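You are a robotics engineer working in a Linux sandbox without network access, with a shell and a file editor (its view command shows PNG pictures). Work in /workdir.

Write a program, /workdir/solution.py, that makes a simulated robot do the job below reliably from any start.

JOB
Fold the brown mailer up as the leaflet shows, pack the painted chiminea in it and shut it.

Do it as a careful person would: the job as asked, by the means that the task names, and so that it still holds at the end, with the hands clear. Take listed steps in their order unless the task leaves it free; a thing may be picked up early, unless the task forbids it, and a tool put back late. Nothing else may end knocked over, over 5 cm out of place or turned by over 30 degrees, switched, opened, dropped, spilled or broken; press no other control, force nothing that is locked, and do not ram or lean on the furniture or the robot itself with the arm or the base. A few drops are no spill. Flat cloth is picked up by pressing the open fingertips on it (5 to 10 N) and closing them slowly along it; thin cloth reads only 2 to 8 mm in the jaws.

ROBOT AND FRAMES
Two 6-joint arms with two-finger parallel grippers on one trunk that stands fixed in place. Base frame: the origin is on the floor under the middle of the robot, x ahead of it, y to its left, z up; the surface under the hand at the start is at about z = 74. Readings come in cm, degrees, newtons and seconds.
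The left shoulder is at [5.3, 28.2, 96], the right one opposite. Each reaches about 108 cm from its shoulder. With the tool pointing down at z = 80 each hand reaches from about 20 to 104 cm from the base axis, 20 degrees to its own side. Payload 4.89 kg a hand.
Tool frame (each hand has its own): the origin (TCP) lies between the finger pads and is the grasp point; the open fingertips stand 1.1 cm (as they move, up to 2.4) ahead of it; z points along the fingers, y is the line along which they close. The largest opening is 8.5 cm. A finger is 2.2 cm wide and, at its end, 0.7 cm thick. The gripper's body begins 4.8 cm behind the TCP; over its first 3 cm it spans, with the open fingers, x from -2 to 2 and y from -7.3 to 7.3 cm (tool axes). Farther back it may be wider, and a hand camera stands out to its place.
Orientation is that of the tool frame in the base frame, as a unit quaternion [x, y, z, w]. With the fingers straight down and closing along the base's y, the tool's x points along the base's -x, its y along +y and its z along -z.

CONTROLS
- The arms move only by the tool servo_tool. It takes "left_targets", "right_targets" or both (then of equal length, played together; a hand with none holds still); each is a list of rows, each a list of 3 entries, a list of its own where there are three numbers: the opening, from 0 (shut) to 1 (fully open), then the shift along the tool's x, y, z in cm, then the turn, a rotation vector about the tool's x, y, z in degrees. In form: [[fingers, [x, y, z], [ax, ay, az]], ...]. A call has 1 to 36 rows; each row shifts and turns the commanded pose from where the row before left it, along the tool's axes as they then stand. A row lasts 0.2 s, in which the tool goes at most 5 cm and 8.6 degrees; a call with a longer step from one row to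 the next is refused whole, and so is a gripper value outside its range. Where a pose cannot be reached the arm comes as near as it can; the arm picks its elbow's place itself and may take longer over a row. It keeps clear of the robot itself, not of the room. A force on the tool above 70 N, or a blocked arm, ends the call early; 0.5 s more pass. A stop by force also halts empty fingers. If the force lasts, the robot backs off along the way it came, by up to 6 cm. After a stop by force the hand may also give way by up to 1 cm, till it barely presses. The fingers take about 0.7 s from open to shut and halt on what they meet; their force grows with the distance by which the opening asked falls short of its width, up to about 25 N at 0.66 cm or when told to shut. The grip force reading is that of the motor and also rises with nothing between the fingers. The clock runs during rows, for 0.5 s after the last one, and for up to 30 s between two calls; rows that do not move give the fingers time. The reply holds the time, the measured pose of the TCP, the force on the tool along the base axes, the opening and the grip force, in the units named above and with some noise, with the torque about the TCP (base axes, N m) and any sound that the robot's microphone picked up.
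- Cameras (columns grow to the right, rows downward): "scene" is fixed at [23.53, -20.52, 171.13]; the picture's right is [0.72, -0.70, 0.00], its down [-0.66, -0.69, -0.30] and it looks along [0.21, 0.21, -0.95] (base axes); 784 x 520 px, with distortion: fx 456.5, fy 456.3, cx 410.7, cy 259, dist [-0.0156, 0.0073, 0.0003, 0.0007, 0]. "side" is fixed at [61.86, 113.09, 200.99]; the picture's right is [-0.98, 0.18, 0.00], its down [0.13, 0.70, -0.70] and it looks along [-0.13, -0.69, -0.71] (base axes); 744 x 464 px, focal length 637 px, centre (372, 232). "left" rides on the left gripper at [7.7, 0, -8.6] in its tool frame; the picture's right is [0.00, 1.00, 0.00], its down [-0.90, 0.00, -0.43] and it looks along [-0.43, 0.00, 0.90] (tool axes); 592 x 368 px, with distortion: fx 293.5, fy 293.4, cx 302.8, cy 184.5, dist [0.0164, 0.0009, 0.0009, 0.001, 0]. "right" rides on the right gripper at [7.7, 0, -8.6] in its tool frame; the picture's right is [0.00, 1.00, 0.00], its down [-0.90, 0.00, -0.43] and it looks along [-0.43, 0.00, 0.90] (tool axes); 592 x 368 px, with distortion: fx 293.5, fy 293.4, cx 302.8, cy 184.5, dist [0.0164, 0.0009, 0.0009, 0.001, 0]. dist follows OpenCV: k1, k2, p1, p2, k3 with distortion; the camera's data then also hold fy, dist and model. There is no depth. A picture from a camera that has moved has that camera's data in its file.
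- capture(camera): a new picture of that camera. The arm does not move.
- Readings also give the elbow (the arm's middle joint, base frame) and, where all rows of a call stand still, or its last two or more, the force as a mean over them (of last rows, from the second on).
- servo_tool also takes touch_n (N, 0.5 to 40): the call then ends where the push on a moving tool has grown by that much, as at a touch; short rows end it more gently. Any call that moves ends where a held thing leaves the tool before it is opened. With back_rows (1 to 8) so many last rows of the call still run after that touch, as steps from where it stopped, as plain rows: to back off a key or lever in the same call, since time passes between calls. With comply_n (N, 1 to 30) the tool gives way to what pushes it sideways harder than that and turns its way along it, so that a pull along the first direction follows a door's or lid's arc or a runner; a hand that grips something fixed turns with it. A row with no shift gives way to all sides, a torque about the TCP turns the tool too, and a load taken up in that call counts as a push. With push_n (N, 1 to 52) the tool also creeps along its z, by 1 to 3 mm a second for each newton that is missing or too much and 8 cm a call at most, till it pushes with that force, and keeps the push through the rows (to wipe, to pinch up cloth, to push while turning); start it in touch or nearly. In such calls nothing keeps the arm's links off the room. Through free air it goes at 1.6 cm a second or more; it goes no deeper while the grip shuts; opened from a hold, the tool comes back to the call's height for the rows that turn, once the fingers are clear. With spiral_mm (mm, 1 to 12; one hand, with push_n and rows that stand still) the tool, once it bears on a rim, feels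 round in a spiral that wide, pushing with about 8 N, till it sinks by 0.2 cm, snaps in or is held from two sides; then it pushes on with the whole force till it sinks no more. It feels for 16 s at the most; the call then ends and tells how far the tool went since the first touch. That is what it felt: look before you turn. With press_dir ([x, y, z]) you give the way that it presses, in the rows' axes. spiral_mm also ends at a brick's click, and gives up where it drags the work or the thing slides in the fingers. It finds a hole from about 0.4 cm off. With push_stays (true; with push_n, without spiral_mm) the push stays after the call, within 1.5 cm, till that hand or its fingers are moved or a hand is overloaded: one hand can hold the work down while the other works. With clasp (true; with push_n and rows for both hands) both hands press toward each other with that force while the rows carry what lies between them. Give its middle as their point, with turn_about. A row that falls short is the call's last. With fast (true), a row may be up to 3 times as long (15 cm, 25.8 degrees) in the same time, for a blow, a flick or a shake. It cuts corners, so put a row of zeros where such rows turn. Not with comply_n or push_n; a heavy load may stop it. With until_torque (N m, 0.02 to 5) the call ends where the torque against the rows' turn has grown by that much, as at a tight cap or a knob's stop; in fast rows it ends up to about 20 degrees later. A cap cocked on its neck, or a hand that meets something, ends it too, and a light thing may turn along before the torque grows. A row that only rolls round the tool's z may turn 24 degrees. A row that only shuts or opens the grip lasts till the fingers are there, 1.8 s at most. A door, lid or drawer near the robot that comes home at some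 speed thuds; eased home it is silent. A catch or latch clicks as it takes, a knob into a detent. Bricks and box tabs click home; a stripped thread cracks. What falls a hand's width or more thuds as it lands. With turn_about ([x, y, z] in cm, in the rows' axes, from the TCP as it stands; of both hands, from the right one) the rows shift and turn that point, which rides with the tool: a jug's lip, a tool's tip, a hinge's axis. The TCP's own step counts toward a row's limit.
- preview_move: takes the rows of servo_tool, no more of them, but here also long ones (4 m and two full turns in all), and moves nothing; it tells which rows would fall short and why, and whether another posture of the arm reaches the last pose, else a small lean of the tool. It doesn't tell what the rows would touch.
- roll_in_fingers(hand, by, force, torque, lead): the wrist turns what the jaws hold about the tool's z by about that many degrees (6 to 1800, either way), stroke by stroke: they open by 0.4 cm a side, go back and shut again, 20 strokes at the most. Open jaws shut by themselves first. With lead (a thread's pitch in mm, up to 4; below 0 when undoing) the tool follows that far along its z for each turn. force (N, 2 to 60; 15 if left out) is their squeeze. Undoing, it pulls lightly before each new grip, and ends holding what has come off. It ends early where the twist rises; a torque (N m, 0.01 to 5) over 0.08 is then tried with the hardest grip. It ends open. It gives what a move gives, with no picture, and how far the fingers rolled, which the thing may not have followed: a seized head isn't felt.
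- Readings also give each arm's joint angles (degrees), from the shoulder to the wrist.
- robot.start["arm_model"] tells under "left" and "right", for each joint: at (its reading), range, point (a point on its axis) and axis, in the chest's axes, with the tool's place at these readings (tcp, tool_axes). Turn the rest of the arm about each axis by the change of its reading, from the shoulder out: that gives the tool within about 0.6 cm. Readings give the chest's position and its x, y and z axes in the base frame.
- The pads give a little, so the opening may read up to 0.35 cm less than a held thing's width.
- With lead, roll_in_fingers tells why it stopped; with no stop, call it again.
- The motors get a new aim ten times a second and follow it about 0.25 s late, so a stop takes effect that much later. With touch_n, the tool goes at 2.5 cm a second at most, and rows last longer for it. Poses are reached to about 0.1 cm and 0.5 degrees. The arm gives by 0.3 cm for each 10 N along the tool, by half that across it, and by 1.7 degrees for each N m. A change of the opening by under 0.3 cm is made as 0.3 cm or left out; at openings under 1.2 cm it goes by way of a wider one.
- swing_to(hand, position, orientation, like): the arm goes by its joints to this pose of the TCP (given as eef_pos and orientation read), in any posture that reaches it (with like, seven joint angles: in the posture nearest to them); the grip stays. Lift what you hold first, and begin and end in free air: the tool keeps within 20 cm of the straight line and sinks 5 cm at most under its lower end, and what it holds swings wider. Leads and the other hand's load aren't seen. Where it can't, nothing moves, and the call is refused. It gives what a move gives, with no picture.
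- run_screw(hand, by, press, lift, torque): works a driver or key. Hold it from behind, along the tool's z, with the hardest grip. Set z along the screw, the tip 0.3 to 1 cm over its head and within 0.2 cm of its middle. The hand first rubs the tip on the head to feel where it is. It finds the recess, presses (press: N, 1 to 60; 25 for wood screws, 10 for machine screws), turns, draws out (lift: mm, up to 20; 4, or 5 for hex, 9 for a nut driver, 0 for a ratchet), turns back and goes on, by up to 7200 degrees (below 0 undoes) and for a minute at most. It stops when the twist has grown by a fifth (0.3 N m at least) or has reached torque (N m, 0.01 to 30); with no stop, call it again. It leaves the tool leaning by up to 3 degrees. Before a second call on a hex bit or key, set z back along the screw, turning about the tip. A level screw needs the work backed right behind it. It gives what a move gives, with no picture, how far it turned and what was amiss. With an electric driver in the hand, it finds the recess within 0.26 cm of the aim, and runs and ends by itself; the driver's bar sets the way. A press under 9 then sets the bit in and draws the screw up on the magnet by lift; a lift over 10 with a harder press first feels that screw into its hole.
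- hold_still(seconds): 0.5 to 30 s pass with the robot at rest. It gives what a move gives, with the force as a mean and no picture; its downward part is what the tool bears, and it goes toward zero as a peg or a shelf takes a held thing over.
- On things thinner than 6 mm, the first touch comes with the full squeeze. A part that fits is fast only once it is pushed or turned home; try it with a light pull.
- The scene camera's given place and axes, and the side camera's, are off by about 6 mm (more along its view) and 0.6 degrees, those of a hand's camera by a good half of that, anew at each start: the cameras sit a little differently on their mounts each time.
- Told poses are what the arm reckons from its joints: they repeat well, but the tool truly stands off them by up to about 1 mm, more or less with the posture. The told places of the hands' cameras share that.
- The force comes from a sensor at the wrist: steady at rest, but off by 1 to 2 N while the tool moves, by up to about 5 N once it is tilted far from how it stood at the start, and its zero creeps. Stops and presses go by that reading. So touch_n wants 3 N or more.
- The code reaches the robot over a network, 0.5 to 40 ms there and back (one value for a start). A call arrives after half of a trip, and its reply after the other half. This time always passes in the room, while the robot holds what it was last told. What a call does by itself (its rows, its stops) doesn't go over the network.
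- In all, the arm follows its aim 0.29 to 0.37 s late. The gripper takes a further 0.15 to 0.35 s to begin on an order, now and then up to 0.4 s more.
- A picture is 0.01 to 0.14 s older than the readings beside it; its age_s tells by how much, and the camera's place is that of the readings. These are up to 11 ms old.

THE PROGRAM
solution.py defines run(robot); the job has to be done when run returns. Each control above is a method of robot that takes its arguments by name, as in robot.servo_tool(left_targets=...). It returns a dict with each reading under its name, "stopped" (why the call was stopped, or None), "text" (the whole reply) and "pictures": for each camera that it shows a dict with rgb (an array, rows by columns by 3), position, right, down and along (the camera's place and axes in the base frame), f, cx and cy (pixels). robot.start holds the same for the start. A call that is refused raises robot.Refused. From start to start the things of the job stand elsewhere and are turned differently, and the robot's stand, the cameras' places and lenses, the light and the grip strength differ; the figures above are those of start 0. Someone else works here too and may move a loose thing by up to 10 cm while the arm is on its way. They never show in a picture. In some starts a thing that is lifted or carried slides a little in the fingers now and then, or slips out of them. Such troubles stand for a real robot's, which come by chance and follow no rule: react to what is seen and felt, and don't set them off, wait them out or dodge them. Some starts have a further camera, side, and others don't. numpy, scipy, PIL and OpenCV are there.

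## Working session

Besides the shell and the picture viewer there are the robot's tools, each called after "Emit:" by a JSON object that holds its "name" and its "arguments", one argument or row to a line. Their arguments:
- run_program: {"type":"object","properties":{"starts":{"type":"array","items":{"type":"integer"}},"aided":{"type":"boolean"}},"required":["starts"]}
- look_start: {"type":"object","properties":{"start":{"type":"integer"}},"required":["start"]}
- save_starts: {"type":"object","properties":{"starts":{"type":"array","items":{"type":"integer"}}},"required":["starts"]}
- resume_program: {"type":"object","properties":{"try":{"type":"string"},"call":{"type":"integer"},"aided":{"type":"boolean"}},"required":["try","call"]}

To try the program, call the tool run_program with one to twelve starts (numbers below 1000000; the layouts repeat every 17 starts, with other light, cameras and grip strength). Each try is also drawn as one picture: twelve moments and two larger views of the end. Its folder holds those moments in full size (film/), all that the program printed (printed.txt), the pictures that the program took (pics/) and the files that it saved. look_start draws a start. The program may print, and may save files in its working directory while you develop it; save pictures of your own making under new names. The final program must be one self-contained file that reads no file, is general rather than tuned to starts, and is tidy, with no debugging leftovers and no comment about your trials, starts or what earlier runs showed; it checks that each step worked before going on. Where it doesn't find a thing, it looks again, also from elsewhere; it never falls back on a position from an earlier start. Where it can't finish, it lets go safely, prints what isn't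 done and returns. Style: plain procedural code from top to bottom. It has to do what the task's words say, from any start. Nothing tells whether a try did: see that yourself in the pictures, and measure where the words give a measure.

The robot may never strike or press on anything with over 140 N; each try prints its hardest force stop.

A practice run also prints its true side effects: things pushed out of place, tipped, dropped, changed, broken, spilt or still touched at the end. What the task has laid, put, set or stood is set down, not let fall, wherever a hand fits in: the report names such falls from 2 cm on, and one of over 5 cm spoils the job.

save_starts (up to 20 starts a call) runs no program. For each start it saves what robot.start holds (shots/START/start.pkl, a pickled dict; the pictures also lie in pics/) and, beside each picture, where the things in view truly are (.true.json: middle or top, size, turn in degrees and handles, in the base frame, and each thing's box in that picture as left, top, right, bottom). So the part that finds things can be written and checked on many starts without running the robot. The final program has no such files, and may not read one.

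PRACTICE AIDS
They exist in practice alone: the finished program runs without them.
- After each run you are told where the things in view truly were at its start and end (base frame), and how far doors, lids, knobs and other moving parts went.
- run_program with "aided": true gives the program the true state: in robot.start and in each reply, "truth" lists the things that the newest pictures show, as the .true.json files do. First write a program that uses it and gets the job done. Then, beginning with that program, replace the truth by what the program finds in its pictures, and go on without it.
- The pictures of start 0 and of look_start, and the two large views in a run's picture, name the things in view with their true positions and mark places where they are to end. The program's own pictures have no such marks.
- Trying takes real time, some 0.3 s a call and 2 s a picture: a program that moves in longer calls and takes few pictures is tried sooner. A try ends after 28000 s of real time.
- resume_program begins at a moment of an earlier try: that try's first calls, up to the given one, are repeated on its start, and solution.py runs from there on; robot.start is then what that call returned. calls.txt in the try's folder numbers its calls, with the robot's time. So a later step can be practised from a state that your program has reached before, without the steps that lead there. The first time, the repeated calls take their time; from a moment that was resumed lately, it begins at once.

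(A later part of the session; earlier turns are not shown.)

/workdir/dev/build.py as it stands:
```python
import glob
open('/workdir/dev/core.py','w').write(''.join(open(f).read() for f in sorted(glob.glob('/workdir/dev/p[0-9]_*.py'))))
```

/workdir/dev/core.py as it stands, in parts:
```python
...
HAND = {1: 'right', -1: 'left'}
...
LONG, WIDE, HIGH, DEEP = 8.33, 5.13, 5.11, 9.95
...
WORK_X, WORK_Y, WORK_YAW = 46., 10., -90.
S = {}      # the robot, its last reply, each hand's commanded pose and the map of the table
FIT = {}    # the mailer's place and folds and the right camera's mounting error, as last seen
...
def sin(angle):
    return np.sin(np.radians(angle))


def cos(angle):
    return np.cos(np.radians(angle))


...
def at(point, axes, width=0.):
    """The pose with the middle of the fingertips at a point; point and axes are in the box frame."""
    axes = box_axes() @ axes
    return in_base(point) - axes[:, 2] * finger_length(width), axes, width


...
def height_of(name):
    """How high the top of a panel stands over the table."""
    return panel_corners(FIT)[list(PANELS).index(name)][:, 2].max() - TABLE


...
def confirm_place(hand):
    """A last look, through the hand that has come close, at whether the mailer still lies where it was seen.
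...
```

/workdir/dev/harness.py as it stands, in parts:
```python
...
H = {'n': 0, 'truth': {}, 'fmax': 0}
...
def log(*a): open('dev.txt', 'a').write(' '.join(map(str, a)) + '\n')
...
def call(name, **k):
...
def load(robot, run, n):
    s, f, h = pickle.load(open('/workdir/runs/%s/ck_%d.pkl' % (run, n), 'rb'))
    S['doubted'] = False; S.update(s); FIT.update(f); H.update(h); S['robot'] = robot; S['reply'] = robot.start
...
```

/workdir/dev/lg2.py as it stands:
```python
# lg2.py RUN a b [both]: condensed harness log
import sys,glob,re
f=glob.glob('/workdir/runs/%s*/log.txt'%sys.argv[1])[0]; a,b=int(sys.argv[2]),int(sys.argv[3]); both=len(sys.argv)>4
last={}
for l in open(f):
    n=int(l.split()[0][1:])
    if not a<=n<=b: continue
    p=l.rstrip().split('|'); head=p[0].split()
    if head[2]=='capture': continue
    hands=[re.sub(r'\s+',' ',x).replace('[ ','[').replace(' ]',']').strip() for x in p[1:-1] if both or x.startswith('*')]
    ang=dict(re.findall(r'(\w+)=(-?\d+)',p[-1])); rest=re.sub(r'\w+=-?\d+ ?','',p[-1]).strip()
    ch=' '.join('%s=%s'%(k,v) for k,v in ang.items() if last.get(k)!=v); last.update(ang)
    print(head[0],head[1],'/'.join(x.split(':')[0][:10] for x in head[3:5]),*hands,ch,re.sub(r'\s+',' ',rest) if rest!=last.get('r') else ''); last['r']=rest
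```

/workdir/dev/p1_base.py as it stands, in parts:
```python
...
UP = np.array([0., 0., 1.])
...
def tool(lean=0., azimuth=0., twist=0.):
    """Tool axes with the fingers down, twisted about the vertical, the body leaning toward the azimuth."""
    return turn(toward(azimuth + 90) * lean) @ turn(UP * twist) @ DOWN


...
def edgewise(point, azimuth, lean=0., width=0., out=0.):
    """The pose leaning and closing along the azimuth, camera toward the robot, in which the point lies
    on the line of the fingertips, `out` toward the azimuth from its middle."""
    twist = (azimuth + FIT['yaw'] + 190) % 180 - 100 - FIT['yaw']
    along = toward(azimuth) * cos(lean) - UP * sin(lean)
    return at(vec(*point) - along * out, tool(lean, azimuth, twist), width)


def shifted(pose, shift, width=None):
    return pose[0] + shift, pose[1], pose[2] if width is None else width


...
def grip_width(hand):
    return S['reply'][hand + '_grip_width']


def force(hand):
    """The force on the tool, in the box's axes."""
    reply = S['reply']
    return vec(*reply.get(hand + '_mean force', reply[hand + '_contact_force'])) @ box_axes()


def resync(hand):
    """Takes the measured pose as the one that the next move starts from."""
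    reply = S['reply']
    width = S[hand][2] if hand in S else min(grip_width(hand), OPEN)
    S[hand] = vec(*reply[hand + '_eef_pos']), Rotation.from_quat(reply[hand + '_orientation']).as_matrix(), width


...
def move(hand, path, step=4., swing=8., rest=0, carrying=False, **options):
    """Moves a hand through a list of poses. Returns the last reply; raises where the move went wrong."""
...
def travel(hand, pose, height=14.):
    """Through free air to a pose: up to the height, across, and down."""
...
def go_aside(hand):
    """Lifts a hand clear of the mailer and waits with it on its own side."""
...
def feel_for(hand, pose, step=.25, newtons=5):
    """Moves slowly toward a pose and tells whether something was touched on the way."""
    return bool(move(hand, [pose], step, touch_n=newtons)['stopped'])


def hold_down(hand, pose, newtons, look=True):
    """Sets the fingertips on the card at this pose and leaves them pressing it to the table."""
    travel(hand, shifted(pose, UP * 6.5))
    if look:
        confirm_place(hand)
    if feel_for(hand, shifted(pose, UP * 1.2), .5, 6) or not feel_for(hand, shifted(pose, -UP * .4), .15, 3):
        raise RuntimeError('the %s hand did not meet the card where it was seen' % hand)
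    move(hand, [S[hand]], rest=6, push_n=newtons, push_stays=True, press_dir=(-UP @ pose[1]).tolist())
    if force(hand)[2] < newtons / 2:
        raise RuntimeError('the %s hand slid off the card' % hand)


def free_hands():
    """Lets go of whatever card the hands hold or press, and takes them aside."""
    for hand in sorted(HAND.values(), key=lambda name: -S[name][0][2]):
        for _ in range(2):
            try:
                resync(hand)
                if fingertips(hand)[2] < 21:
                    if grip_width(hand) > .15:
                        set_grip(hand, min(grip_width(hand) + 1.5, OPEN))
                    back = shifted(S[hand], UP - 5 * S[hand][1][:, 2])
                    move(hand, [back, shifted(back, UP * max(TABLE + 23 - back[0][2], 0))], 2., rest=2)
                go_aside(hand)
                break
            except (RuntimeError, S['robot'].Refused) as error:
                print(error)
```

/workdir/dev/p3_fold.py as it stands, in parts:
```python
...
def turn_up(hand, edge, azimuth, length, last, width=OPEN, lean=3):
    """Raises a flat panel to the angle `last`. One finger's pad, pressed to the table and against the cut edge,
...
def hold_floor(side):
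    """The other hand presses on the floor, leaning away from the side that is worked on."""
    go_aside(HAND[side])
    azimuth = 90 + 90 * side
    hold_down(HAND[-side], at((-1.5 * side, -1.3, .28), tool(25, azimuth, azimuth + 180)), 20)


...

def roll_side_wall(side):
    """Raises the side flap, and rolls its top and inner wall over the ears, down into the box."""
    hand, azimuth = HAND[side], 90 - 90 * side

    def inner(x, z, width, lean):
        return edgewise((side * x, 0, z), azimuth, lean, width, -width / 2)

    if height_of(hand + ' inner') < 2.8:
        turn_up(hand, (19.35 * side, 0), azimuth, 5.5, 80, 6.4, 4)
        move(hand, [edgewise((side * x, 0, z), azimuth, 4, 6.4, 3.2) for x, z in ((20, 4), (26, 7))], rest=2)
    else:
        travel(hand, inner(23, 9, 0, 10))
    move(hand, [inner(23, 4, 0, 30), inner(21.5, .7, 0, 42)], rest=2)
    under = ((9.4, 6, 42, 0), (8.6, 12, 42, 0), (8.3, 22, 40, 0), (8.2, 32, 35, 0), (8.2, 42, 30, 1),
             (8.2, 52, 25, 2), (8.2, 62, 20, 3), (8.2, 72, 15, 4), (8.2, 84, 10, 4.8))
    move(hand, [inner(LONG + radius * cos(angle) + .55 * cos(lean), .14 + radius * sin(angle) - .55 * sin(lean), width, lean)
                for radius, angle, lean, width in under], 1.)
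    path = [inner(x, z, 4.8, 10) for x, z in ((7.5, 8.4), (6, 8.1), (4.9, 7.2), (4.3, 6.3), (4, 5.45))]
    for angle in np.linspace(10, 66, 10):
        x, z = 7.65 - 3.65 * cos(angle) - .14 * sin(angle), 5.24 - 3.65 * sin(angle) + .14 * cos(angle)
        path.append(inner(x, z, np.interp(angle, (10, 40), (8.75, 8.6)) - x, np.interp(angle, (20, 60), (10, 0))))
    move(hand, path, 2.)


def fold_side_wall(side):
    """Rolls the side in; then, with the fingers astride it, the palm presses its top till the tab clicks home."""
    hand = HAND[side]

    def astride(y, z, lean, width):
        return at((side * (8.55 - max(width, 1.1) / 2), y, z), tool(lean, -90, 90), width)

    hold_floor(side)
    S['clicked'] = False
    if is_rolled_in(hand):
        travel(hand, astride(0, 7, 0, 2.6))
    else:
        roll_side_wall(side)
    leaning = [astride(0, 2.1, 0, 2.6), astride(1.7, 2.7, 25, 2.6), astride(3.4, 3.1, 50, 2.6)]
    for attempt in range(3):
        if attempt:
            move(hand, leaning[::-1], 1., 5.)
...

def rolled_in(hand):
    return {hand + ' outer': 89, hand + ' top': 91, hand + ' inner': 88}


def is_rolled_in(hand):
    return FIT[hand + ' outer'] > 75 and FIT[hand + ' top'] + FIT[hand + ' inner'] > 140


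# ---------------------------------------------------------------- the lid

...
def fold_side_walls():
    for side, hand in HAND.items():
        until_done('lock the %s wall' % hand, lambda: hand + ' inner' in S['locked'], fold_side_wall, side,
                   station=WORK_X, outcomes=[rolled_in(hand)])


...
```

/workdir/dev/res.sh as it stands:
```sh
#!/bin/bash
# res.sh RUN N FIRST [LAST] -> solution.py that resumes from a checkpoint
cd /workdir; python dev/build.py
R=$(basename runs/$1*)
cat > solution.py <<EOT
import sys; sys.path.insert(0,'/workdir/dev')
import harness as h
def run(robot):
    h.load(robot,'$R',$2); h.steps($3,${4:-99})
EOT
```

```bash
cd /workdir && cat runs/074_start50/dev.txt | cut -c1-200; python dev/lg2.py 074 238 305
```

```text
   confirm 215 left hold_floor share 0.71 shift 0.26 looked 107
   #252 ['fold_side_wall:935', 'until_done:1082'] heard: click
261 t=613 lock the right wall (46.3 10.0 -90.3) sh0.95 err [-0.13 -0.16] -0.0 F=89/89 B=89/89 L=-22/-22 Lfe=92/94 Ro=90/89 Rt=91/92 Ri=88/87 Fmax 37
   confirm 263 right hold_floor share 0.85 shift 0.05 looked 114
   #286 ['roll_side_wall:905', 'fold_side_wall:920'] stopped in row 16 (left hand): the held thing left the tool; the commanded pose is now the measured one
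   #291 ['fold_side_wall:931', 'until_done:1082'] stopped in row 4 (left hand): the held thing left the tool; the commanded pose is now the measured one
   #298 ['fold_side_wall:935', 'until_done:1082'] heard: click
307 t=705 lock the left wall (46.5 9.9 -90.8) sh0.96 err [-0.14 -0.2 ] -0.2 F=90/89 B=89/89 L=-21/-22 Lo=90/89 Lt=91/91 Li=88/88 Fmax 37
#238 t=558 roll_side_/fold_side_ *r [22.81 -0.02 7.24] F[0.8 -1. 0.3] w6.39 F=87 B=85 L=-22 Lfe=94 Lbe=95 Rfe=94 Rbe=96 Ri=26 box [-0.2 -0.1] 0 t0
#239 t=560 roll_side_/fold_side_ *r [21.54 0.06 0.74] F[0.3 -0.7 0.4] w0.00  
#240 t=565 roll_side_/fold_side_ *r [12.14 0.03 7.9] F[1.4 -0.8 1.8] w4.83 Ro=62 Rt=10 Ri=49 
#241 t=569 roll_side_/fold_side_ *r [7.33 -0.02 1.99] F[-1.1 -1. 1.] w2.65 B=86 Rfe=90 Rbe=90 Ro=90 Rt=18 Ri=136 
#242 t=570 fold_side_/until_done *r [7.25 0.06 1.62] F[-1.5 -0.6 2.7] w2.65 Ri=137 
#243 t=574 fold_side_/until_done *r [8.03 -0.06 1.69] F[-5. -0.1 -4.9] w0.92 F=88 Rt=58 Ri=122 box [ 0. -0.1] -1 t0
#244 t=575 fold_side_/until_done *r [7.24 0.03 2.12] F[-0.4 -0.5 1.1] w2.65 Rfe=89 Rbe=89 Ro=88 Rt=40 Ri=113 box [-0.1 -0.1] 0 t0
#245 t=579 fold_side_/until_done *r [7.27 3.46 3.08] F[-0.4 -0.1 4.2] w2.65 Rt=38 Ri=115 
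#246 t=581 fold_side_/until_done *r [7.6 3.45 2.47] F[-1.9 0.9 3.5] w1.91 Rfe=90 Rbe=90 Ro=90 Rt=42 Ri=123 
#247 t=582 fold_side_/until_done *r [7.66 3.47 1.97] F[-1.7 -0.3 7.4] w1.91 Rt=43 Ri=124 
#248 t=585 fold_side_/until_done *r [7.96 3.46 1.92] F[-4.9 1.6 5.6] w0.92 Rt=59 Ri=121 
#249 t=586 fold_side_/until_done *r [7.96 3.46 1.91] F[-0.1 1.6 22.] w0.92 Rt=60 Ri=119 
#250 t=588 fold_side_/until_done *r [7.95 3.47 1.88] F[0.8 1.6 29.2] w0.92 Rt=61 Ri=118 
#251 t=589 fold_side_/until_done *r [7.97 3.46 1.69] F[0.9 1.3 32.8] w0.97 Rbe=89 Rt=78 Ri=103 
#252 t=590 fold_side_/until_done *r [7.95 3.46 1.6] F[0.8 1.5 36.6] w0.97 B=88 Rfe=89 Rt=86 Ri=95 
#253 t=592 fold_side_/until_done *r [7.9 3.41 1.37] F[-1.2 0. 27.] w1.29 F=89 B=89 Rfe=90 Rbe=90 Rt=94 Ri=87 
#254 t=593 fold_side_/until_done *r [7.87 3.44 2.58] F[-0.2 0.5 2.7] w2.48 Rfe=89 Rbe=89 Ro=89 Rt=92 
#255 t=595 fold_side_/until_done *r [7.78 1.08 7.97] F[-0.2 0. 1.3] w2.48  
#256 t=598 go_aside/fold_side_ *r [29.99 -4.31 21.6] F[0.7 -1.2 0.] w2.48  
#257 t=603 go_aside/fold_side_ *l [-35.92 -4.12 21.04] F[0.6 0.7 -0.5] w0.00  
#258 t=607 travel/photograph *r [-10.58 -2.76 29.16] F[-0.1 -0.6 0.3] w8.51 T=5 
#260 t=613 travel/photograph *r [10.6 -2.87 28.92] F[0.4 -0.5 0.2] w8.51  
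#262 t=616 travel/hold_down *r [1.55 -1.37 6.85] F[0.6 -0.7 0.3] w0.00  box [-0.1 -0.2] 0 t0
#264 t=619 feel_for/hold_down *r [1.49 -1.25 1.46] F[0.9 -1.1 0.2] w0.00  
#265 t=621 feel_for/hold_down *r [1.48 -1.23 0.78] F[0. -0.7 0.7] w0.00  box [-0.1 -0.2] 0 t0 stopped in row 8 (right hand): the force on the to
#266 t=623 hold_down/hold_floor *r [1.51 -1.24 0.73] F[2.7 -4.1 17.3] w0.00  box [-0.1 -0.2] 0 t0
#267 t=626 travel/turn_up *l [-17.03 -0.02 1.45] F[1.1 1.8 -0.7] w6.39  
#268 t=629 feel_for/turn_up *l [-17.02 -0.02 0.26] F[1.3 1.3 -0.4] w6.39  box [-0.1 -0.1] 0 t0 stopped in row 11 (left hand): the force on the to
#269 t=630 turn_up/roll_side_ *l [-16.74 0.02 0.25] F[-0.1 0.9 1.2] w6.44  box [-0.1 -0.1] 0 t0
#270 t=631 turn_up/roll_side_ *l [-16.49 0.01 0.24] F[-0.5 1.3 1.9] w6.44  
#271 t=632 turn_up/roll_side_ *l [-16.32 0. 0.24] F[-1.1 1.2 2.1] w6.44  
#272 t=634 turn_up/roll_side_ *l [-16.16 0.01 0.21] F[-2.8 1. 2.] w6.49  
#273 t=635 turn_up/roll_side_ *l [-16.14 0.01 0.2] F[-5.3 0.6 2.] w6.51  
#274 t=638 turn_up/roll_side_ *l [-14.99 0.02 3.49] F[-7.7 0.6 2.9] w6.55 Lt=15 Li=24 
#275 t=639 turn_up/roll_side_ *l [-17.1 0.01 0.54] F[1.1 1.8 -0.] w6.39 Li=6 
#276 t=640 turn_up/roll_side_ *l [-16.8 -0.03 0.25] F[-0.9 1.2 1.9] w6.44  
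#277 t=642 turn_up/roll_side_ *l [-16.51 -0. 0.25] F[-0.8 1. 2.3] w6.44  
#278 t=643 turn_up/roll_side_ *l [-16.34 0. 0.26] F[-0.8 1.2 2.] w6.44  
#279 t=644 turn_up/roll_side_ *l [-16.14 0.01 0.24] F[-1.4 1. 2.] w6.44  
#280 t=646 turn_up/roll_side_ *l [-16.09 0.01 0.23] F[-4.9 0.8 1.8] w6.51  
#281 t=648 turn_up/roll_side_ *l [-14.17 -0.01 4.02] F[-3. 1.3 0.7] w6.49 Lo=2 Lt=14 Li=36 
#282 t=651 turn_up/roll_side_ *l [-11.73 0.02 4.15] F[-1.1 1.1 0.1] w6.44 Lo=8 Lt=13 Li=60 
#283 t=652 roll_side_/fold_side_ *l [-22.8 0.03 7.26] F[0.7 0.9 -0.6] w6.39 Li=28 
#284 t=655 roll_side_/fold_side_ *l [-21.54 0.02 0.72] F[1.7 1.9 -1.3] w0.00  
#285 t=659 roll_side_/fold_side_ *l [-12.13 0.06 7.84] F[-0.4 2.1 -0.2] w4.83 Lo=64 Lt=9 Li=50 
#286 t=663 roll_side_/fold_side_ *l [-7.29 -0.06 1.97] F[2.6 0.5 0.5] w2.55 Lfe=90 Lbe=90 Lo=90 Lt=10 Li=140 box [-0.1 -0.1] 0 t0 stopped in row 16 (left hand): the held thing left
#287 t=664 fold_side_/until_done *l [-7.3 0.04 1.67] F[0.9 1.1 3.1] w2.60 Lt=13 Li=139 box [-0.1 -0.1] 0 t0
#288 t=667 fold_side_/until_done *l [-8.12 0.04 1.88] F[1.2 1.5 -8.1] w0.99 Lo=91 Lt=54 Li=124 box [-0.2 -0.1] 0 t1
#289 t=668 fold_side_/until_done *l [-7.34 0.01 2.14] F[-1.1 1.6 1.1] w2.65 Lfe=89 Lbe=89 Lo=90 Lt=36 Li=115 box [-0.1 -0.1] 0 t0
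#290 t=671 fold_side_/until_done *l [-7.27 3.36 3.19] F[-1.5 -1.8 1.3] w2.60 Lfe=90 Lbe=90 Lt=34 Li=116 box [-0.1 0. ] -1 t0
#291 t=673 fold_side_/until_done *l [-7.73 3.39 2.71] F[-3.1 -0.3 3.2] w1.63 Lt=39 Li=128 box [-0.1 0. ] -1 t0 stopped in row 4 (left hand): the held thing left
#292 t=674 fold_side_/until_done *l [-7.71 3.38 2.67] F[-3.4 -0.2 3.5] w1.68 Li=127 box [-0.1 0. ] -1 t0
#293 t=675 fold_side_/until_done *l [-7.67 3.36 2.1] F[-4.7 -0.3 6.2] w1.73 Lt=40 Li=128 
#294 t=678 fold_side_/until_done *l [-8.08 3.35 1.97] F[-1.6 -1.4 3.6] w0.92 Lo=91 Lt=58 Li=122 
#295 t=679 fold_side_/until_done *l [-8.08 3.35 1.95] F[-6. 1.3 21.5] w0.92 Lo=90 Lt=60 Li=120 
#296 t=680 fold_side_/until_done *l [-8.06 3.37 1.92] F[-6. 1.6 27.1] w0.92 Lt=61 Li=118 
#297 t=682 fold_side_/until_done *l [-8.06 3.35 1.74] F[-4.9 -0.9 32.5] w0.97 Lt=76 Li=104 
#298 t=683 fold_side_/until_done *l [-8.1 3.32 1.59] F[-4.8 2.6 37.] w0.97 Lt=86 Li=94 
#299 t=684 fold_side_/until_done *l [-7.92 3.24 1.36] F[-4.1 2.7 27.3] w1.29 Lt=94 Li=87 
#300 t=686 fold_side_/until_done *l [-7.78 3.32 2.6] F[-0.9 -0.8 0.1] w2.48 Lfe=89 Lbe=89 Lo=89 Lt=91 Li=88 
#301 t=688 fold_side_/until_done *l [-7.8 0.96 7.99] F[-0.2 0.1 -1.1] w2.48  
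#302 t=690 go_aside/fold_side_ *l [-35.92 -4.47 21.64] F[0.6 0.5 -0.3] w2.48  
#303 t=695 go_aside/fold_side_ *r [29.86 -4.08 20.91] F[0.4 -1. 0.] w0.00  
#304 t=699 travel/photograph *r [-10.58 -2.8 29.05] F[-0.4 -0.7 0.1] w8.49  
```

```bash
cd /workdir && python - <<'EOF'
s=open('dev/p3_fold.py').read()
a=s.index('def roll_side_wall(side):'); b=s.index('def rolled_in(hand):')
new='''def roll_side_wall(side):
    """Raises the side flap, and rolls its top and inner wall over the ears, down into the box."""
    hand, azimuth = HAND[side], 90 - 90 * side

    def inner(x, z, width, lean):
        return edgewise((side * x, 0, z), azimuth, lean, width, -width / 2)

    def outer(radius, angle, width, lean):
        x, z = LONG + radius * cos(angle) + .2 * sin(angle), .14 + radius * sin(angle) - .2 * cos(angle)
        return edgewise((side * x, 0, z), azimuth, lean, width, width / 2)

    if FIT[hand + ' top'] + FIT[hand + ' inner'] > 80:
        # A flap that has been rolled before stands like a hook: its outer wall is pushed upright first.
        travel(hand, outer(11, 30, 6.5, 50))
        arc = ((3.8, 28, 6.5, 50), (3.8, 50, 6, 45), (3.8, 70, 5.2, 28), (4.1, 80, 4.8, 18), (4.4, 88, 4.8, 10))
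        move(hand, [outer(*each) for each in arc], 1., 5.)
        path = []
    else:
        if height_of(hand + ' inner') < 2.8:
            turn_up(hand, (19.35 * side, 0), azimuth, 5.5, 80, 6.4, 4)
            move(hand, [edgewise((side * x, 0, z), azimuth, 4, 6.4, 3.2) for x, z in ((20, 4), (26, 7))], rest=2)
        else:
            travel(hand, inner(23, 9, 0, 10))
        move(hand, [inner(23, 4, 0, 30), inner(21.5, .7, 0, 42)], rest=2)
        under = ((9.4, 6, 42, 0), (8.6, 12, 42, 0), (8.3, 22, 40, 0), (8.2, 32, 35, 0), (8.2, 42, 30, 1),
                 (8.2, 52, 25, 2), (8.2, 62, 20, 3), (8.2, 72, 15, 4), (8.2, 84, 10, 4.8))
        move(hand, [inner(LONG + radius * cos(angle) + .55 * cos(lean), .14 + radius * sin(angle) - .55 * sin(lean), width, lean)
                    for radius, angle, lean, width in under], 1.)
        path = [inner(x, z, 4.8, 10) for x, z in ((7.5, 8.4), (6, 8.1), (4.9, 7.2), (4.3, 6.3), (4, 5.45))]
    for angle in np.linspace(10, 66, 10):
        x, z = 7.65 - 3.65 * cos(angle) - .14 * sin(angle), 5.24 - 3.65 * sin(angle) + .14 * cos(angle)
        path.append(inner(x, z, np.interp(angle, (10, 40), (8.75, 8.6)) - x, np.interp(angle, (20, 60), (10, 0))))
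    move(hand, path, 2.)


def astride(side, y, z, lean, width):
    """Fingers astride a side wall, the outer one against it, the hand leaning toward the front."""
    return at((side * (8.55 - max(width, 1.1) / 2), y, z), tool(lean, -90, 90), width)


def press_side_wall(side):
    """Squeezes the inner wall upright; then the palm presses on the top. Tells whether the tab clicked home."""
    hand, S['clicked'] = HAND[side], False

    def go(*places, step=4., rest=2):
        move(hand, [astride(side, *place) for place in places], step, 5., rest)

    go((0, 2.1, 0, 2.6), (0, 1.5, 0, 2.6), step=1., rest=1)
    go((0, 1.65, 0, 2.2), (0, 1.8, 0, 1.8), (0, 1.9, 0, 1.4), (0, 1.9, 0, 1), (0, 1.9, 0, .55), rest=5)
    if not .7 < grip_width(hand) < 2:
        raise RuntimeError('the inner wall does not come down between the fingers')
    go((0, 2, 0, 1.8), (0, 2.1, 0, 2.6), rest=3)
    go((1.7, 2.7, 25, 2.6), (3.4, 3.1, 50, 2.6), step=1., rest=0)
    go((3.4, 2.9, 50, 2.2), (3.4, 2.6, 50, 1.8))
    go((3.4, 1.95, 50, 1.8), step=.5)
    go((3.4, 1.95, 50, 1.3), (3.4, 1.95, 50, .55), rest=5)
    for z in np.arange(1.2, -1.3, -.3):
        go((3.4, z, 50, .55))
        if S['clicked'] or force(hand)[2] > 52:
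            break
    go((3.4, .6, 50, 1.3), rest=4)
    move(hand, [astride(side, 3.4, 2.6, 50, 1.3), shifted(astride(side, 3.4, 2.6, 50, 1.5), 0, 2.5)], rest=2)
    return S['clicked']


def fold_side_wall(side):
    """A wall that stayed in by itself and gives no click when pressed again is locked already."""
    hand = HAND[side]
    hold_floor(side)
    stayed_in = FIT[hand + ' outer'] > 80 and FIT[hand + ' top'] + FIT[hand + ' inner'] > 160
    if stayed_in:
        travel(hand, astride(side, 0, 7, 0, 2.6))
    else:
        roll_side_wall(side)
    for _ in range(3):
        if press_side_wall(side) or stayed_in:
            locked = {**rolled_in(hand), 'front': 89, 'back': 89}
            S['locked'] |= set(locked)
            FIT.update(locked)
            break
        move(hand, [astride(side, 3.4, 3.1, 50, 2.6), astride(side, 1.7, 2.7, 25, 2.6)], 1., 5.)
    move(hand, [shifted(astride(side, 1, 8, 30, 1.5), 0, 2.5)], rest=2)
    go_aside(hand)
    go_aside(HAND[-side])


'''
s=s[:a]+new+s[b:]
a=s.index('def is_rolled_in(hand):'); b=s.index('# ---------------------------------------------------------------- the lid')
s=s[:a]+s[b:]
s=s.replace("station=WORK_X, outcomes=[rolled_in(hand)])","station=WORK_X, outcomes=[rolled_in(hand), rolled_in(hand, 50, 50, 68)])")
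s=s.replace('''def rolled_in(hand):
    return {hand + ' outer': 89, hand + ' top': 91, hand + ' inner': 88}''','''def rolled_in(hand, outer=89, top=91, inner=88):
    return {hand + ' outer': outer, hand + ' top': top, hand + ' inner': inner}''')
open('dev/p3_fold.py','w').write(s)
EOF
python dev/build.py; cat > solution.py <<'EOF'
import sys; sys.path.insert(0,'/workdir/dev')
import harness as h, core
def run(robot):
    h.load(robot,'073_start50',212); h.H['n']=241
    for hand in ('left','right'): core.resync(hand)
    core.S['right']=core.shifted(core.S['right'],0,2.6); core.S['left']=core.shifted(core.S['left'],0,0.)
    h.call('capture',camera='scene')
    h.log(core.press_side_wall(1))
EOF
```

```text
(no output)
```

Emit:
{"name": "resume_program", "arguments": {
  "try": "073_start50",
  "call": 241,
  "aided": true
}}

```text
start 50: the program crashed; ended at 571 s after 3 calls; force stops 1, the hardest at 70 N; side effects: order box is still touched; order box right side is still touched; order box right inner is still touched; picture: runs/075_start50/film.png
truly, at the start (base frame, cm): brown mailer middle [30.9, 16.0, 74.1], turned -79.0 degrees; painted chiminea middle [38.6, -10.2, 75.3], turned -70.0 degrees; brown mailer inside top [31.3, 16.1, 74.3], turned -79.0 degrees; mailer leaflet middle [70.3, 26.6, 87.3], turned -94.0 degrees; brown mailer left lid wing middle [44.3, 27.7, 74.1], turned to 0.0 degrees (shut 90.0, open 0.0); brown mailer tuck flap middle [52.9, 20.2, 74.1], turned to -0.0 degrees (shut 90.0, open 0.0); brown mailer right lid wing middle [47.6, 10.0, 74.1], turned to 0.0 degrees (shut 90.0, open 0.0); brown mailer left back ear middle [36.4, 27.5, 74.1], turned to 0.0 degrees (shut 90.0, open 0.0); brown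 mailer lid middle [45.9, 18.9, 74.1], turned to -0.0 degrees (shut 90.0, open 0.0); brown mailer right back ear middle [40.2, 7.4, 74.1], turned to 0.0 degrees (shut 90.0, open 0.0); brown mailer right inner wall middle [33.9, -0.3, 74.1], turned to 0.0 degrees (shut 90.0, open 0.0); brown mailer right wall top middle [33.4, 2.5, 74.1], turned to -0.0 degrees (shut 90.0, open 0.0); brown mailer left inner wall middle [27.8, 32.3, 74.1], turned to -0.0 degrees (shut 90.0, open 0.0); brown mailer back wall middle [38.5, 17.5, 74.1], turned to -0.0 degrees (shut 90.0, open 0.0); brown mailer left wall top middle [28.3, 29.6, 74.1], turned to -0.0 degrees (shut 90.0, open 0.0); drive roller middle [48.1, -44.5, 76.2], turned 179.0 degrees
truly, at the end (base frame, cm): brown mailer middle [46.2, 10.2, 74.1], turned -90.0 degrees; painted chiminea middle [36.3, -17.0, 75.3], turned -72.0 degrees; brown mailer inside top [46.6, 10.2, 74.3], turned -90.0 degrees; brown mailer right inner wall middle [46.1, 3.2, 76.9], turned to 75.4 degrees (shut 90.0, open 0.0); brown mailer right wall top middle [46.1, 2.1, 79.3], turned to 87.8 degrees (shut 90.0, open 0.0); brown mailer right outer wall middle [46.1, 1.8, 76.7], turned to 88.8 degrees (shut 90.0, open 0.0); brown mailer right back ear middle [49.2, 2.1, 76.7], turned to 89.3 degrees (shut 90.0, open 0.0); brown mailer right front ear middle [43.1, 2.2, 76.7], turned to 89.3 degrees (shut 90.0, open 0.0); brown mailer front wall middle [40.9, 10.2, 76.7], turned to 87.4 degrees (shut 90.0, open 0.0); brown mailer left front ear middle [43.1, 18.0, 76.7], turned to 94.4 degrees (shut 90.0, open 0.0); brown mailer left back ear middle [49.3, 18.0, 76.7], turned to 95.0 degrees (shut 90.0, open 0.0); brown mailer back wall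 middle [51.5, 10.1, 76.7], turned to 86.0 degrees (shut 90.0, open 0.0); brown mailer left outer wall middle [46.2, 21.1, 74.2], turned to 0.5 degrees (shut 90.0, open 0.0); brown mailer right lid wing middle [53.9, 1.1, 83.8], turned to -1.1 degrees (shut 90.0, open 0.0); brown mailer lid middle [53.8, 10.1, 83.7], turned to -21.7 degrees (shut 90.0, open 0.0); brown mailer left wall top middle [46.2, 24.0, 74.2], turned to -0.0 degrees (shut 90.0, open 0.0)
truly, parts that move: brown mailer left lid wing turns from 90 (shut) to 0 (open) degrees: 0 at the start, 0 to 0.2 on the way, 0.2 at the end; brown mailer tuck flap turns from 90 (shut) to 0 (open) degrees: -0 at the start, -0 to 4.8 on the way, 4.8 at the end; brown mailer right lid wing turns from 90 (shut) to 0 (open) degrees: 0 at the start, -1.1 to 0 on the way, -1.1 at the end; brown mailer left back ear turns from 90 (shut) to 0 (open) degrees: 0 at the start, 0 to 95.1 on the way, 95 at the end; brown mailer lid turns from 90 (shut) to 0 (open) degrees: -0 at the start, -21.7 to -0 on the way, -21.7 at the end; brown mailer right back ear turns from 90 (shut) to 0 (open) degrees: 0 at the start, 0 to 95.8 on the way, 89.3 at the end; brown mailer right inner wall turns from 90 (shut) to 0 (open) degrees: 0 at the start, 0 to 75.4 on the way, 75.4 at the end; brown mailer right wall top turns from 90 (shut) to 0 (open) degrees: -0 at the start, -0 to 97.7 on the way, 87.8 at the end
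Traceback (most recent call last):
  File "solution.py", line 8, in run
    h.log(core.press_side_wall(1))
          ~~~~~~~~~~~~~~~~~~~~^^^
  File "/workdir/dev/core.py", line 932, in press_side_wall
    go((0, 1.65, 0, 2.2), (0, 1.8, 0, 1.8), (0, 1.9, 0, 1.4), (0, 1.9, 0, 1), (0, 1.9, 0, .55), rest=5)
    ~~^^^^^^^^^^^^^^^^^^^^^^^^^^^^^^^^^^^^^^^^^^^^^^^^^^^^^^^^^^^^^^^^^^^^^^^^^^^^^^^^^^^^^^^^^^^^^^^^^
  File "/workdir/dev/core.py", line 929, in go
    move(hand, [astride(side, *place) for place in places], step, 5., rest)
    ~~~~^^^^^^^^^^^^^^^^^^^^^^^^^^^^^^^^^^^^^^^^^^^^^^^^^^^^^^^^^^^^^^^^^^^
  File "/workdir/dev/core.py", line 164, in move
    raise RuntimeError('the %s hand was stopped: %s' % (hand, stopped))
RuntimeError: the right hand was stopped: stopped in row 2 (left hand): the force on the tool passed its limit at 70 N (the readings are from after the stop); the commanded pose is now the measured one
```

```bash
cd /workdir && cat runs/075_start50/dev.txt | cut -c1-200; python dev/lg2.py 075 238 305
```

```text
   #244 ['go:929', 'press_side_wall:932'] stopped in row 2 (left hand): the force on the tool passed its limit at 70 N (the readings are from after the stop); the commanded pose is now the measured on
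#243 t=570 go/press_side *r [7.27 -0.03 1.51] F[-2.1 -0.4 1.7] w2.60 F=87 B=86 L=-22 Lfe=94 Lbe=95 Rfe=89 Rbe=89 Ro=89 Rt=98 Ri=60 box [-0.2 -0. ] 0 t0
#244 t=571 go/press_side *r [7.34 0.01 1.52] F[2.3 -1.4 4.5] w2.07 Rt=88 Ri=75 box [-0.2 -0. ] 0 t0 stopped in row 2 (left hand): the force on the too
```

```bash
cd /workdir && tail -3 runs/075_start50/log.txt; ls runs/075_start50/film | tail -5; cat runs/075_start50/calls.txt | tail -4
```

```text
#242 t=0 capture <module>:74 _run_code:88 _run_module_as_main:203 | F=87 B=86 L=-22 Lfe=94 Lbe=95 Rfe=89 Rbe=89 Ro=89 Rt=98 Ri=56 box [-0.2 -0. ] 0 t0 
#243 t=570 servo_tool go:929 press_side_wall:931 run:8 |l [-1.54 -1.22  0.72] F[ 0.8 -0.2 18.9] w0.00 |*r [ 7.27 -0.03  1.51] F[-2.1 -0.4  1.7] w2.60 | F=87 B=86 L=-22 Lfe=94 Lbe=95 Rfe=89 Rbe=89 Ro=89 Rt=98 Ri=60 box [-0.2 -0. ] 0 t0 
#244 t=571 servo_tool go:929 press_side_wall:932 run:8 |l [-1.54 -1.24  0.77] F[0.  0.7 1.7] w0.00 |*r [7.34 0.01 1.52] F[ 2.3 -1.4  4.5] w2.07 | F=87 B=86 L=-22 Lfe=94 Lbe=95 Rfe=89 Rbe=89 Ro=89 Rt=88 Ri=75 box [-0.2 -0. ] 0 t0 stopped in row 2 (left hand): the force on the too
07_569s.png
08_569s.png
09_569s.png
10_571s.png
11_571s.png
241 569.1 s servo_tool
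242 569.1 s capture
243 570.3 s servo_tool
244 571.2 s servo_tool
```

View /workdir/runs/075_start50/film.png

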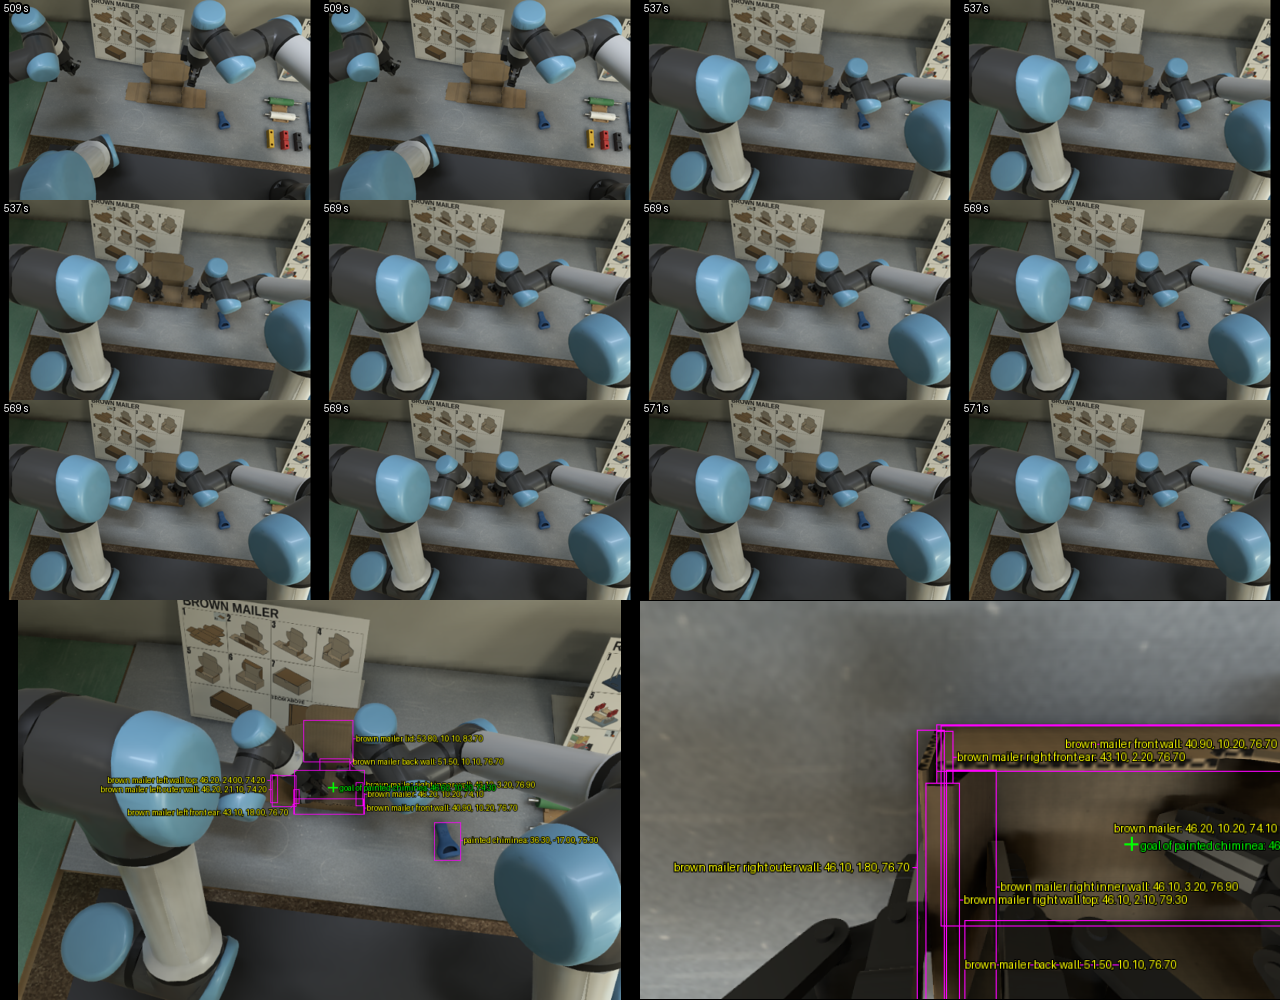

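```bash
cd /workdir && cat > solution.py <<'EOF'
import sys; sys.path.insert(0,'/workdir/dev')
import harness as h, core
from core import *
def run(robot):
    h.load(robot,'073_start50',212); h.H['n']=241
    for hand in ('left','right'): core.resync(hand)
    core.S['right']=core.shifted(core.S['right'],0,2.6); core.S['left']=core.shifted(core.S['left'],0,0.)
    def go(*places, step=4., rest=2):
        try: move('right', [astride(1, *place) for place in places], step, 5., rest)
        except RuntimeError as e: h.log(e)
    go((0, 2.1, 0, 2.6), (0, 1.5, 0, 2.6), step=1., rest=1)
    for w in (2.25,1.9,1.55,1.2,.55): go((0,1.5,0,w),rest=4)
    go((0,1.9,0,.55),rest=4)
    go((0,2.1,0,1.8),(0,2.1,0,2.6),rest=4)
    h.log(core.press_side_wall(1))
EOF
```

```text
(no output)
```

Emit:
{"name": "resume_program", "arguments": {
  "try": "073_start50",
  "call": 241,
  "aided": true
}}

```text
start 50: the program ran to its end; ended at 604 s after 21 calls; force stops 0; side effects: order box is still touched; picture: runs/076_start50/film.png
truly, at the start (base frame, cm): brown mailer middle [30.9, 16.0, 74.1], turned -79.0 degrees; painted chiminea middle [38.6, -10.2, 75.3], turned -70.0 degrees; brown mailer inside top [31.3, 16.1, 74.3], turned -79.0 degrees; mailer leaflet middle [70.3, 26.6, 87.3], turned -94.0 degrees; brown mailer left lid wing middle [44.3, 27.7, 74.1], turned to 0.0 degrees (shut 90.0, open 0.0); brown mailer tuck flap middle [52.9, 20.2, 74.1], turned to -0.0 degrees (shut 90.0, open 0.0); brown mailer right lid wing middle [47.6, 10.0, 74.1], turned to 0.0 degrees (shut 90.0, open 0.0); brown mailer left back ear middle [36.4, 27.5, 74.1], turned to 0.0 degrees (shut 90.0, open 0.0); brown mailer lid middle [45.9, 18.9, 74.1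], turned to -0.0 degrees (shut 90.0, open 0.0); brown mailer right back ear middle [40.2, 7.4, 74.1], turned to 0.0 degrees (shut 90.0, open 0.0); brown mailer right inner wall middle [33.9, -0.3, 74.1], turned to 0.0 degrees (shut 90.0, open 0.0); brown mailer right wall top middle [33.4, 2.5, 74.1], turned to -0.0 degrees (shut 90.0, open 0.0); brown mailer left inner wall middle [27.8, 32.3, 74.1], turned to -0.0 degrees (shut 90.0, open 0.0); brown mailer back wall middle [38.5, 17.5, 74.1], turned to -0.0 degrees (shut 90.0, open 0.0); brown mailer left wall top middle [28.3, 29.6, 74.1], turned to -0.0 degrees (shut 90.0, open 0.0); drive roller middle [48.1, -44.5, 76.2], turned 179.0 degrees
truly, at the end (base frame, cm): brown mailer middle [46.2, 10.1, 74.1], turned -90.0 degrees; painted chiminea middle [36.3, -17.0, 75.3], turned -72.0 degrees; brown mailer inside top [46.6, 10.1, 74.3], turned -90.0 degrees; brown mailer right wall top middle [46.1, 2.1, 79.2], turned to 94.3 degrees (shut 90.0, open 0.0); brown mailer right outer wall middle [46.1, 1.8, 76.7], turned to 89.4 degrees (shut 90.0, open 0.0); brown mailer front wall middle [41.0, 10.1, 76.7], turned to 88.7 degrees (shut 90.0, open 0.0); brown mailer right front ear middle [43.2, 2.1, 76.6], turned to 89.4 degrees (shut 90.0, open 0.0); brown mailer left front ear middle [43.2, 17.9, 76.6], turned to 94.4 degrees (shut 90.0, open 0.0); brown mailer left back ear middle [49.2, 17.9, 76.6], turned to 95.0 degrees (shut 90.0, open 0.0); brown mailer back wall middle [51.4, 10.1, 76.7], turned to 88.7 degrees (shut 90.0, open 0.0); brown mailer right lid wing middle [53.4, 1.1, 83.9], turned to -1.0 degrees (shut 90.0, open 0.0); brown mailer left outer wall middle [46.2, 21.0, 74.2], turned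 to 0.4 degrees (shut 90.0, open 0.0); brown mailer lid middle [53.4, 10.1, 83.8], turned to -21.7 degrees (shut 90.0, open 0.0); brown mailer left wall top middle [46.2, 23.9, 74.2], turned to -0.0 degrees (shut 90.0, open 0.0); brown mailer left lid wing middle [53.4, 19.1, 83.9], turned to 0.2 degrees (shut 90.0, open 0.0); brown mailer left inner wall middle [46.2, 26.7, 74.2], turned to -0.0 degrees (shut 90.0, open 0.0)
truly, parts that move: brown mailer left lid wing turns from 90 (shut) to 0 (open) degrees: 0 at the start, 0 to 0.2 on the way, 0.2 at the end; brown mailer tuck flap turns from 90 (shut) to 0 (open) degrees: -0 at the start, -0 to -0 on the way, -0 at the end; brown mailer right lid wing turns from 90 (shut) to 0 (open) degrees: 0 at the start, -1.1 to 0 on the way, -1 at the end; brown mailer left back ear turns from 90 (shut) to 0 (open) degrees: 0 at the start, 0 to 95.1 on the way, 95 at the end; brown mailer lid turns from 90 (shut) to 0 (open) degrees: -0 at the start, -21.7 to -0 on the way, -21.7 at the end; brown mailer right back ear turns from 90 (shut) to 0 (open) degrees: 0 at the start, 0 to 89.6 on the way, 89.4 at the end; brown mailer right inner wall turns from 90 (shut) to 0 (open) degrees: 0 at the start, 0 to 109.5 on the way, 84.9 at the end; brown mailer right wall top turns from 90 (shut) to 0 (open) degrees: -0 at the start, -0 to 97.8 on the way, 94.3 at the end
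```

```bash
cd /workdir && cat runs/076_start50/dev.txt | cut -c1-200; python dev/lg2.py 076 238 305 both
```

```text
   #244 ['go:9', 'run:12'] stopped in row 5 (right hand): the held thing left the tool; the commanded pose is now the measured one
   #260 ['go:929', 'press_side_wall:941'] heard: click
True
#242 t=570 go/run l [-1.54 -1.22 0.72] F[0.8 -0.6 19.1] w0.00 *r [7.3 0.02 1.44] F[-1. -0.9 1.7] w2.60 F=87 B=86 L=-22 Lfe=94 Lbe=95 Rfe=89 Rbe=89 Ro=89 Rt=98 Ri=61 box [-0.2 -0. ] 0 t0
#243 t=572 go/run l [-1.52 -1.21 0.72] F[1.6 -0.3 19.] w0.00 *r [7.26 0.03 1.43] F[-6.6 -0.7 -0.6] w2.32 Rt=97 Ri=62 box [-0.1 -0. ] 0 t0
#244 t=574 go/run l [-1.49 -1.2 0.73] F[2.3 0.1 18.8] w0.00 *r [7.63 -0. 1.39] F[-0.4 -1.1 2.6] w1.91 Ro=90 Rt=70 Ri=106 box [-0.1 -0. ] 0 t0 stopped in row 5 (right hand): the held thing left
#245 t=575 go/run l [-1.49 -1.19 0.73] F[2.2 0.1 18.9] w0.00 *r [7.63 -0.03 1.51] F[0. -0.4 0.1] w1.91  box [-0.1 -0. ] 0 t0
#246 t=577 go/run l [-1.49 -1.19 0.73] F[2.2 0.1 18.9] w0.00 *r [7.73 -0.05 1.54] F[-0.1 -0.9 -0.1] w1.52  
#247 t=578 go/run l [-1.49 -1.19 0.73] F[2.3 0. 18.9] w0.00 *r [7.82 -0.06 1.46] F[-3.9 -0.3 -1.4] w1.29  
#248 t=581 go/run l [-1.49 -1.19 0.73] F[2.4 0.1 18.9] w0.00 *r [7.94 -0.04 1.5] F[-3.4 -0.4 0.] w0.92 Rfe=90 Rbe=90 Rt=71 Ri=109 
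#249 t=582 go/run l [-1.49 -1.23 0.75] F[2.7 -0.5 19.9] w0.00 *r [7.95 -0.08 1.58] F[-5.4 0.5 -7.4] w0.92 Ri=110 
#250 t=584 go/run l [-1.52 -1.22 0.72] F[3.2 0. 20.7] w0.00 *r [7.25 -0.05 2.14] F[-0.2 -0.7 -0.] w2.65 Rt=70 Ri=109 
#251 t=585 go/press_side l [-1.52 -1.22 0.72] F[3.1 0.1 20.9] w0.00 *r [7.24 -0.02 1.53] F[0.2 -0.3 0.6] w2.65  
#252 t=588 go/press_side l [-1.52 -1.22 0.72] F[3.1 0.3 20.5] w0.00 *r [7.91 -0.06 1.93] F[0.2 -3.2 2.] w0.92 Rt=71 
#253 t=590 go/press_side l [-1.52 -1.22 0.71] F[2. 0.2 19.6] w0.00 *r [7.24 -0.04 2.11] F[-0. -0.7 -0.1] w2.65 Rfe=89 Rbe=89 Rt=74 Ri=105 
#254 t=593 go/press_side l [-1.52 -1.21 0.71] F[1.6 0.3 18.8] w0.00 *r [7.23 3.36 3.1] F[-0.8 0.3 2.4] w2.65 Rt=75 Ri=104 
#255 t=594 go/press_side l [-1.51 -1.21 0.71] F[1.3 0.2 18.9] w0.00 *r [7.63 3.4 2.59] F[-0.7 0.5 2.9] w1.84  
#256 t=596 go/press_side l [-1.51 -1.21 0.71] F[1.4 0.2 18.8] w0.00 *r [7.64 3.36 1.93] F[-0.7 0.7 3.1] w1.84  
#257 t=598 go/press_side l [-1.51 -1.21 0.71] F[1.4 0.2 18.9] w0.00 *r [7.95 3.38 1.95] F[-1. 1.1 3.5] w0.97 Rt=77 Ri=103 
#258 t=599 go/press_side l [-1.52 -1.21 0.71] F[1.2 0.4 20.1] w0.00 *r [7.95 3.39 1.93] F[0.8 1. 20.9] w0.97 Rt=78 
#259 t=600 go/press_side l [-1.52 -1.21 0.71] F[1.1 0.3 21.] w0.00 *r [7.96 3.42 1.88] F[1.3 1.1 26.] w0.97 Rt=79 Ri=101 
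#260 t=601 go/press_side l [-1.52 -1.21 0.71] F[1. 0.5 20.8] w0.00 *r [7.94 3.42 1.82] F[1.8 0.8 32.] w0.97 F=89 B=88 Rt=84 Ri=96 
#261 t=603 go/press_side l [-1.52 -1.21 0.71] F[1. 0.2 21.] w0.00 *r [7.82 3.26 1.38] F[0.5 -0.2 25.8] w1.36 B=89 Rfe=90 Rbe=90 Rt=94 Ri=86 
#262 t=604 press_side/run l [-1.52 -1.21 0.71] F[1.2 0.1 19.2] w0.00 *r [7.78 3.34 2.61] F[-0.2 0.7 3.] w2.55 Rfe=89 Rbe=89 Ro=89 Ri=85 
```

```bash
cd /workdir && python - <<'EOF'
def sub(path, old, new):
    s=open(path).read(); assert s.count(old)==1,(path,old,s.count(old)); open(path,'w').write(s.replace(old,new))
sub('dev/p3_fold.py','''    go((0, 1.65, 0, 2.2), (0, 1.8, 0, 1.8), (0, 1.9, 0, 1.4), (0, 1.9, 0, 1), (0, 1.9, 0, .55), rest=5)
    if not .7 < grip_width(hand) < 2:
        raise RuntimeError('the inner wall does not come down between the fingers')
    go((0, 2, 0, 1.8), (0, 2.1, 0, 2.6), rest=3)
''','''    for width in (2.25, 1.9, 1.4, .55):
        go((0, 1.5, 0, width), rest=4)
    if not .7 < grip_width(hand) < 2:
        raise RuntimeError('the inner wall does not come down between the fingers')
    go((0, 1.5, 0, 1.8), (0, 1.5, 0, 2.6), (0, 2.1, 0, 2.6), rest=3)
''')
sub('dev/p3_fold.py','''    for _ in range(3):
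        if press_side_wall(side) or stayed_in:
            locked = {**rolled_in(hand), 'front': 89, 'back': 89}
            S['locked'] |= set(locked)
            FIT.update(locked)
            break
        move(hand, [astride(side, 3.4, 3.1, 50, 2.6), astride(side, 1.7, 2.7, 25, 2.6)], 1., 5.)
    move(hand, [shifted(astride(side, 1, 8, 30, 1.5), 0, 2.5)], rest=2)
''','''    for _ in range(3):
        try:
            home = press_side_wall(side) or stayed_in
        except RuntimeError as error:
            print('While pressing the %s wall home: %s' % (hand, error))
            home = False
            resync(HAND[-side])
            keep_pressing(HAND[-side], 20)
        if home:
            break
    else:
        raise RuntimeError('the tab does not click into its slot')
    locked = {**rolled_in(hand), 'front': 89, 'back': 89}
    S['locked'] |= set(locked)
    FIT.update(locked)
    move(hand, [shifted(astride(side, 1, 8, 30, 1.5), 0, 2.5)], rest=2)
''')
s=open('dev/p1_base.py').read()
a=s.index('def hold_down('); b=s.index('def free_hands')
s=s[:a]+'''def keep_pressing(hand, newtons):
    """Presses down on what the fingertips touch, and goes on doing so until the hand is moved."""
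    move(hand, [S[hand]], rest=6, push_n=newtons, push_stays=True, press_dir=(-UP @ S[hand][1]).tolist())
    if force(hand)[2] < newtons / 2:
        raise RuntimeError('the %s hand slid off the card' % hand)


def hold_down(hand, pose, newtons, look=True):
    """Sets the fingertips on the card at this pose and leaves them pressing it to the table."""
    travel(hand, shifted(pose, UP * 6.5))
    if look:
        confirm_place(hand)
    if feel_for(hand, shifted(pose, UP * 1.2), .5, 6) or not feel_for(hand, shifted(pose, -UP * .4), .15, 3):
        raise RuntimeError('the %s hand did not meet the card where it was seen' % hand)
    keep_pressing(hand, newtons)


'''+s[b:]
open('dev/p1_base.py','w').write(s)
EOF
dev/res.sh 073_start50 261 3 4
```

```text
(no output)
```

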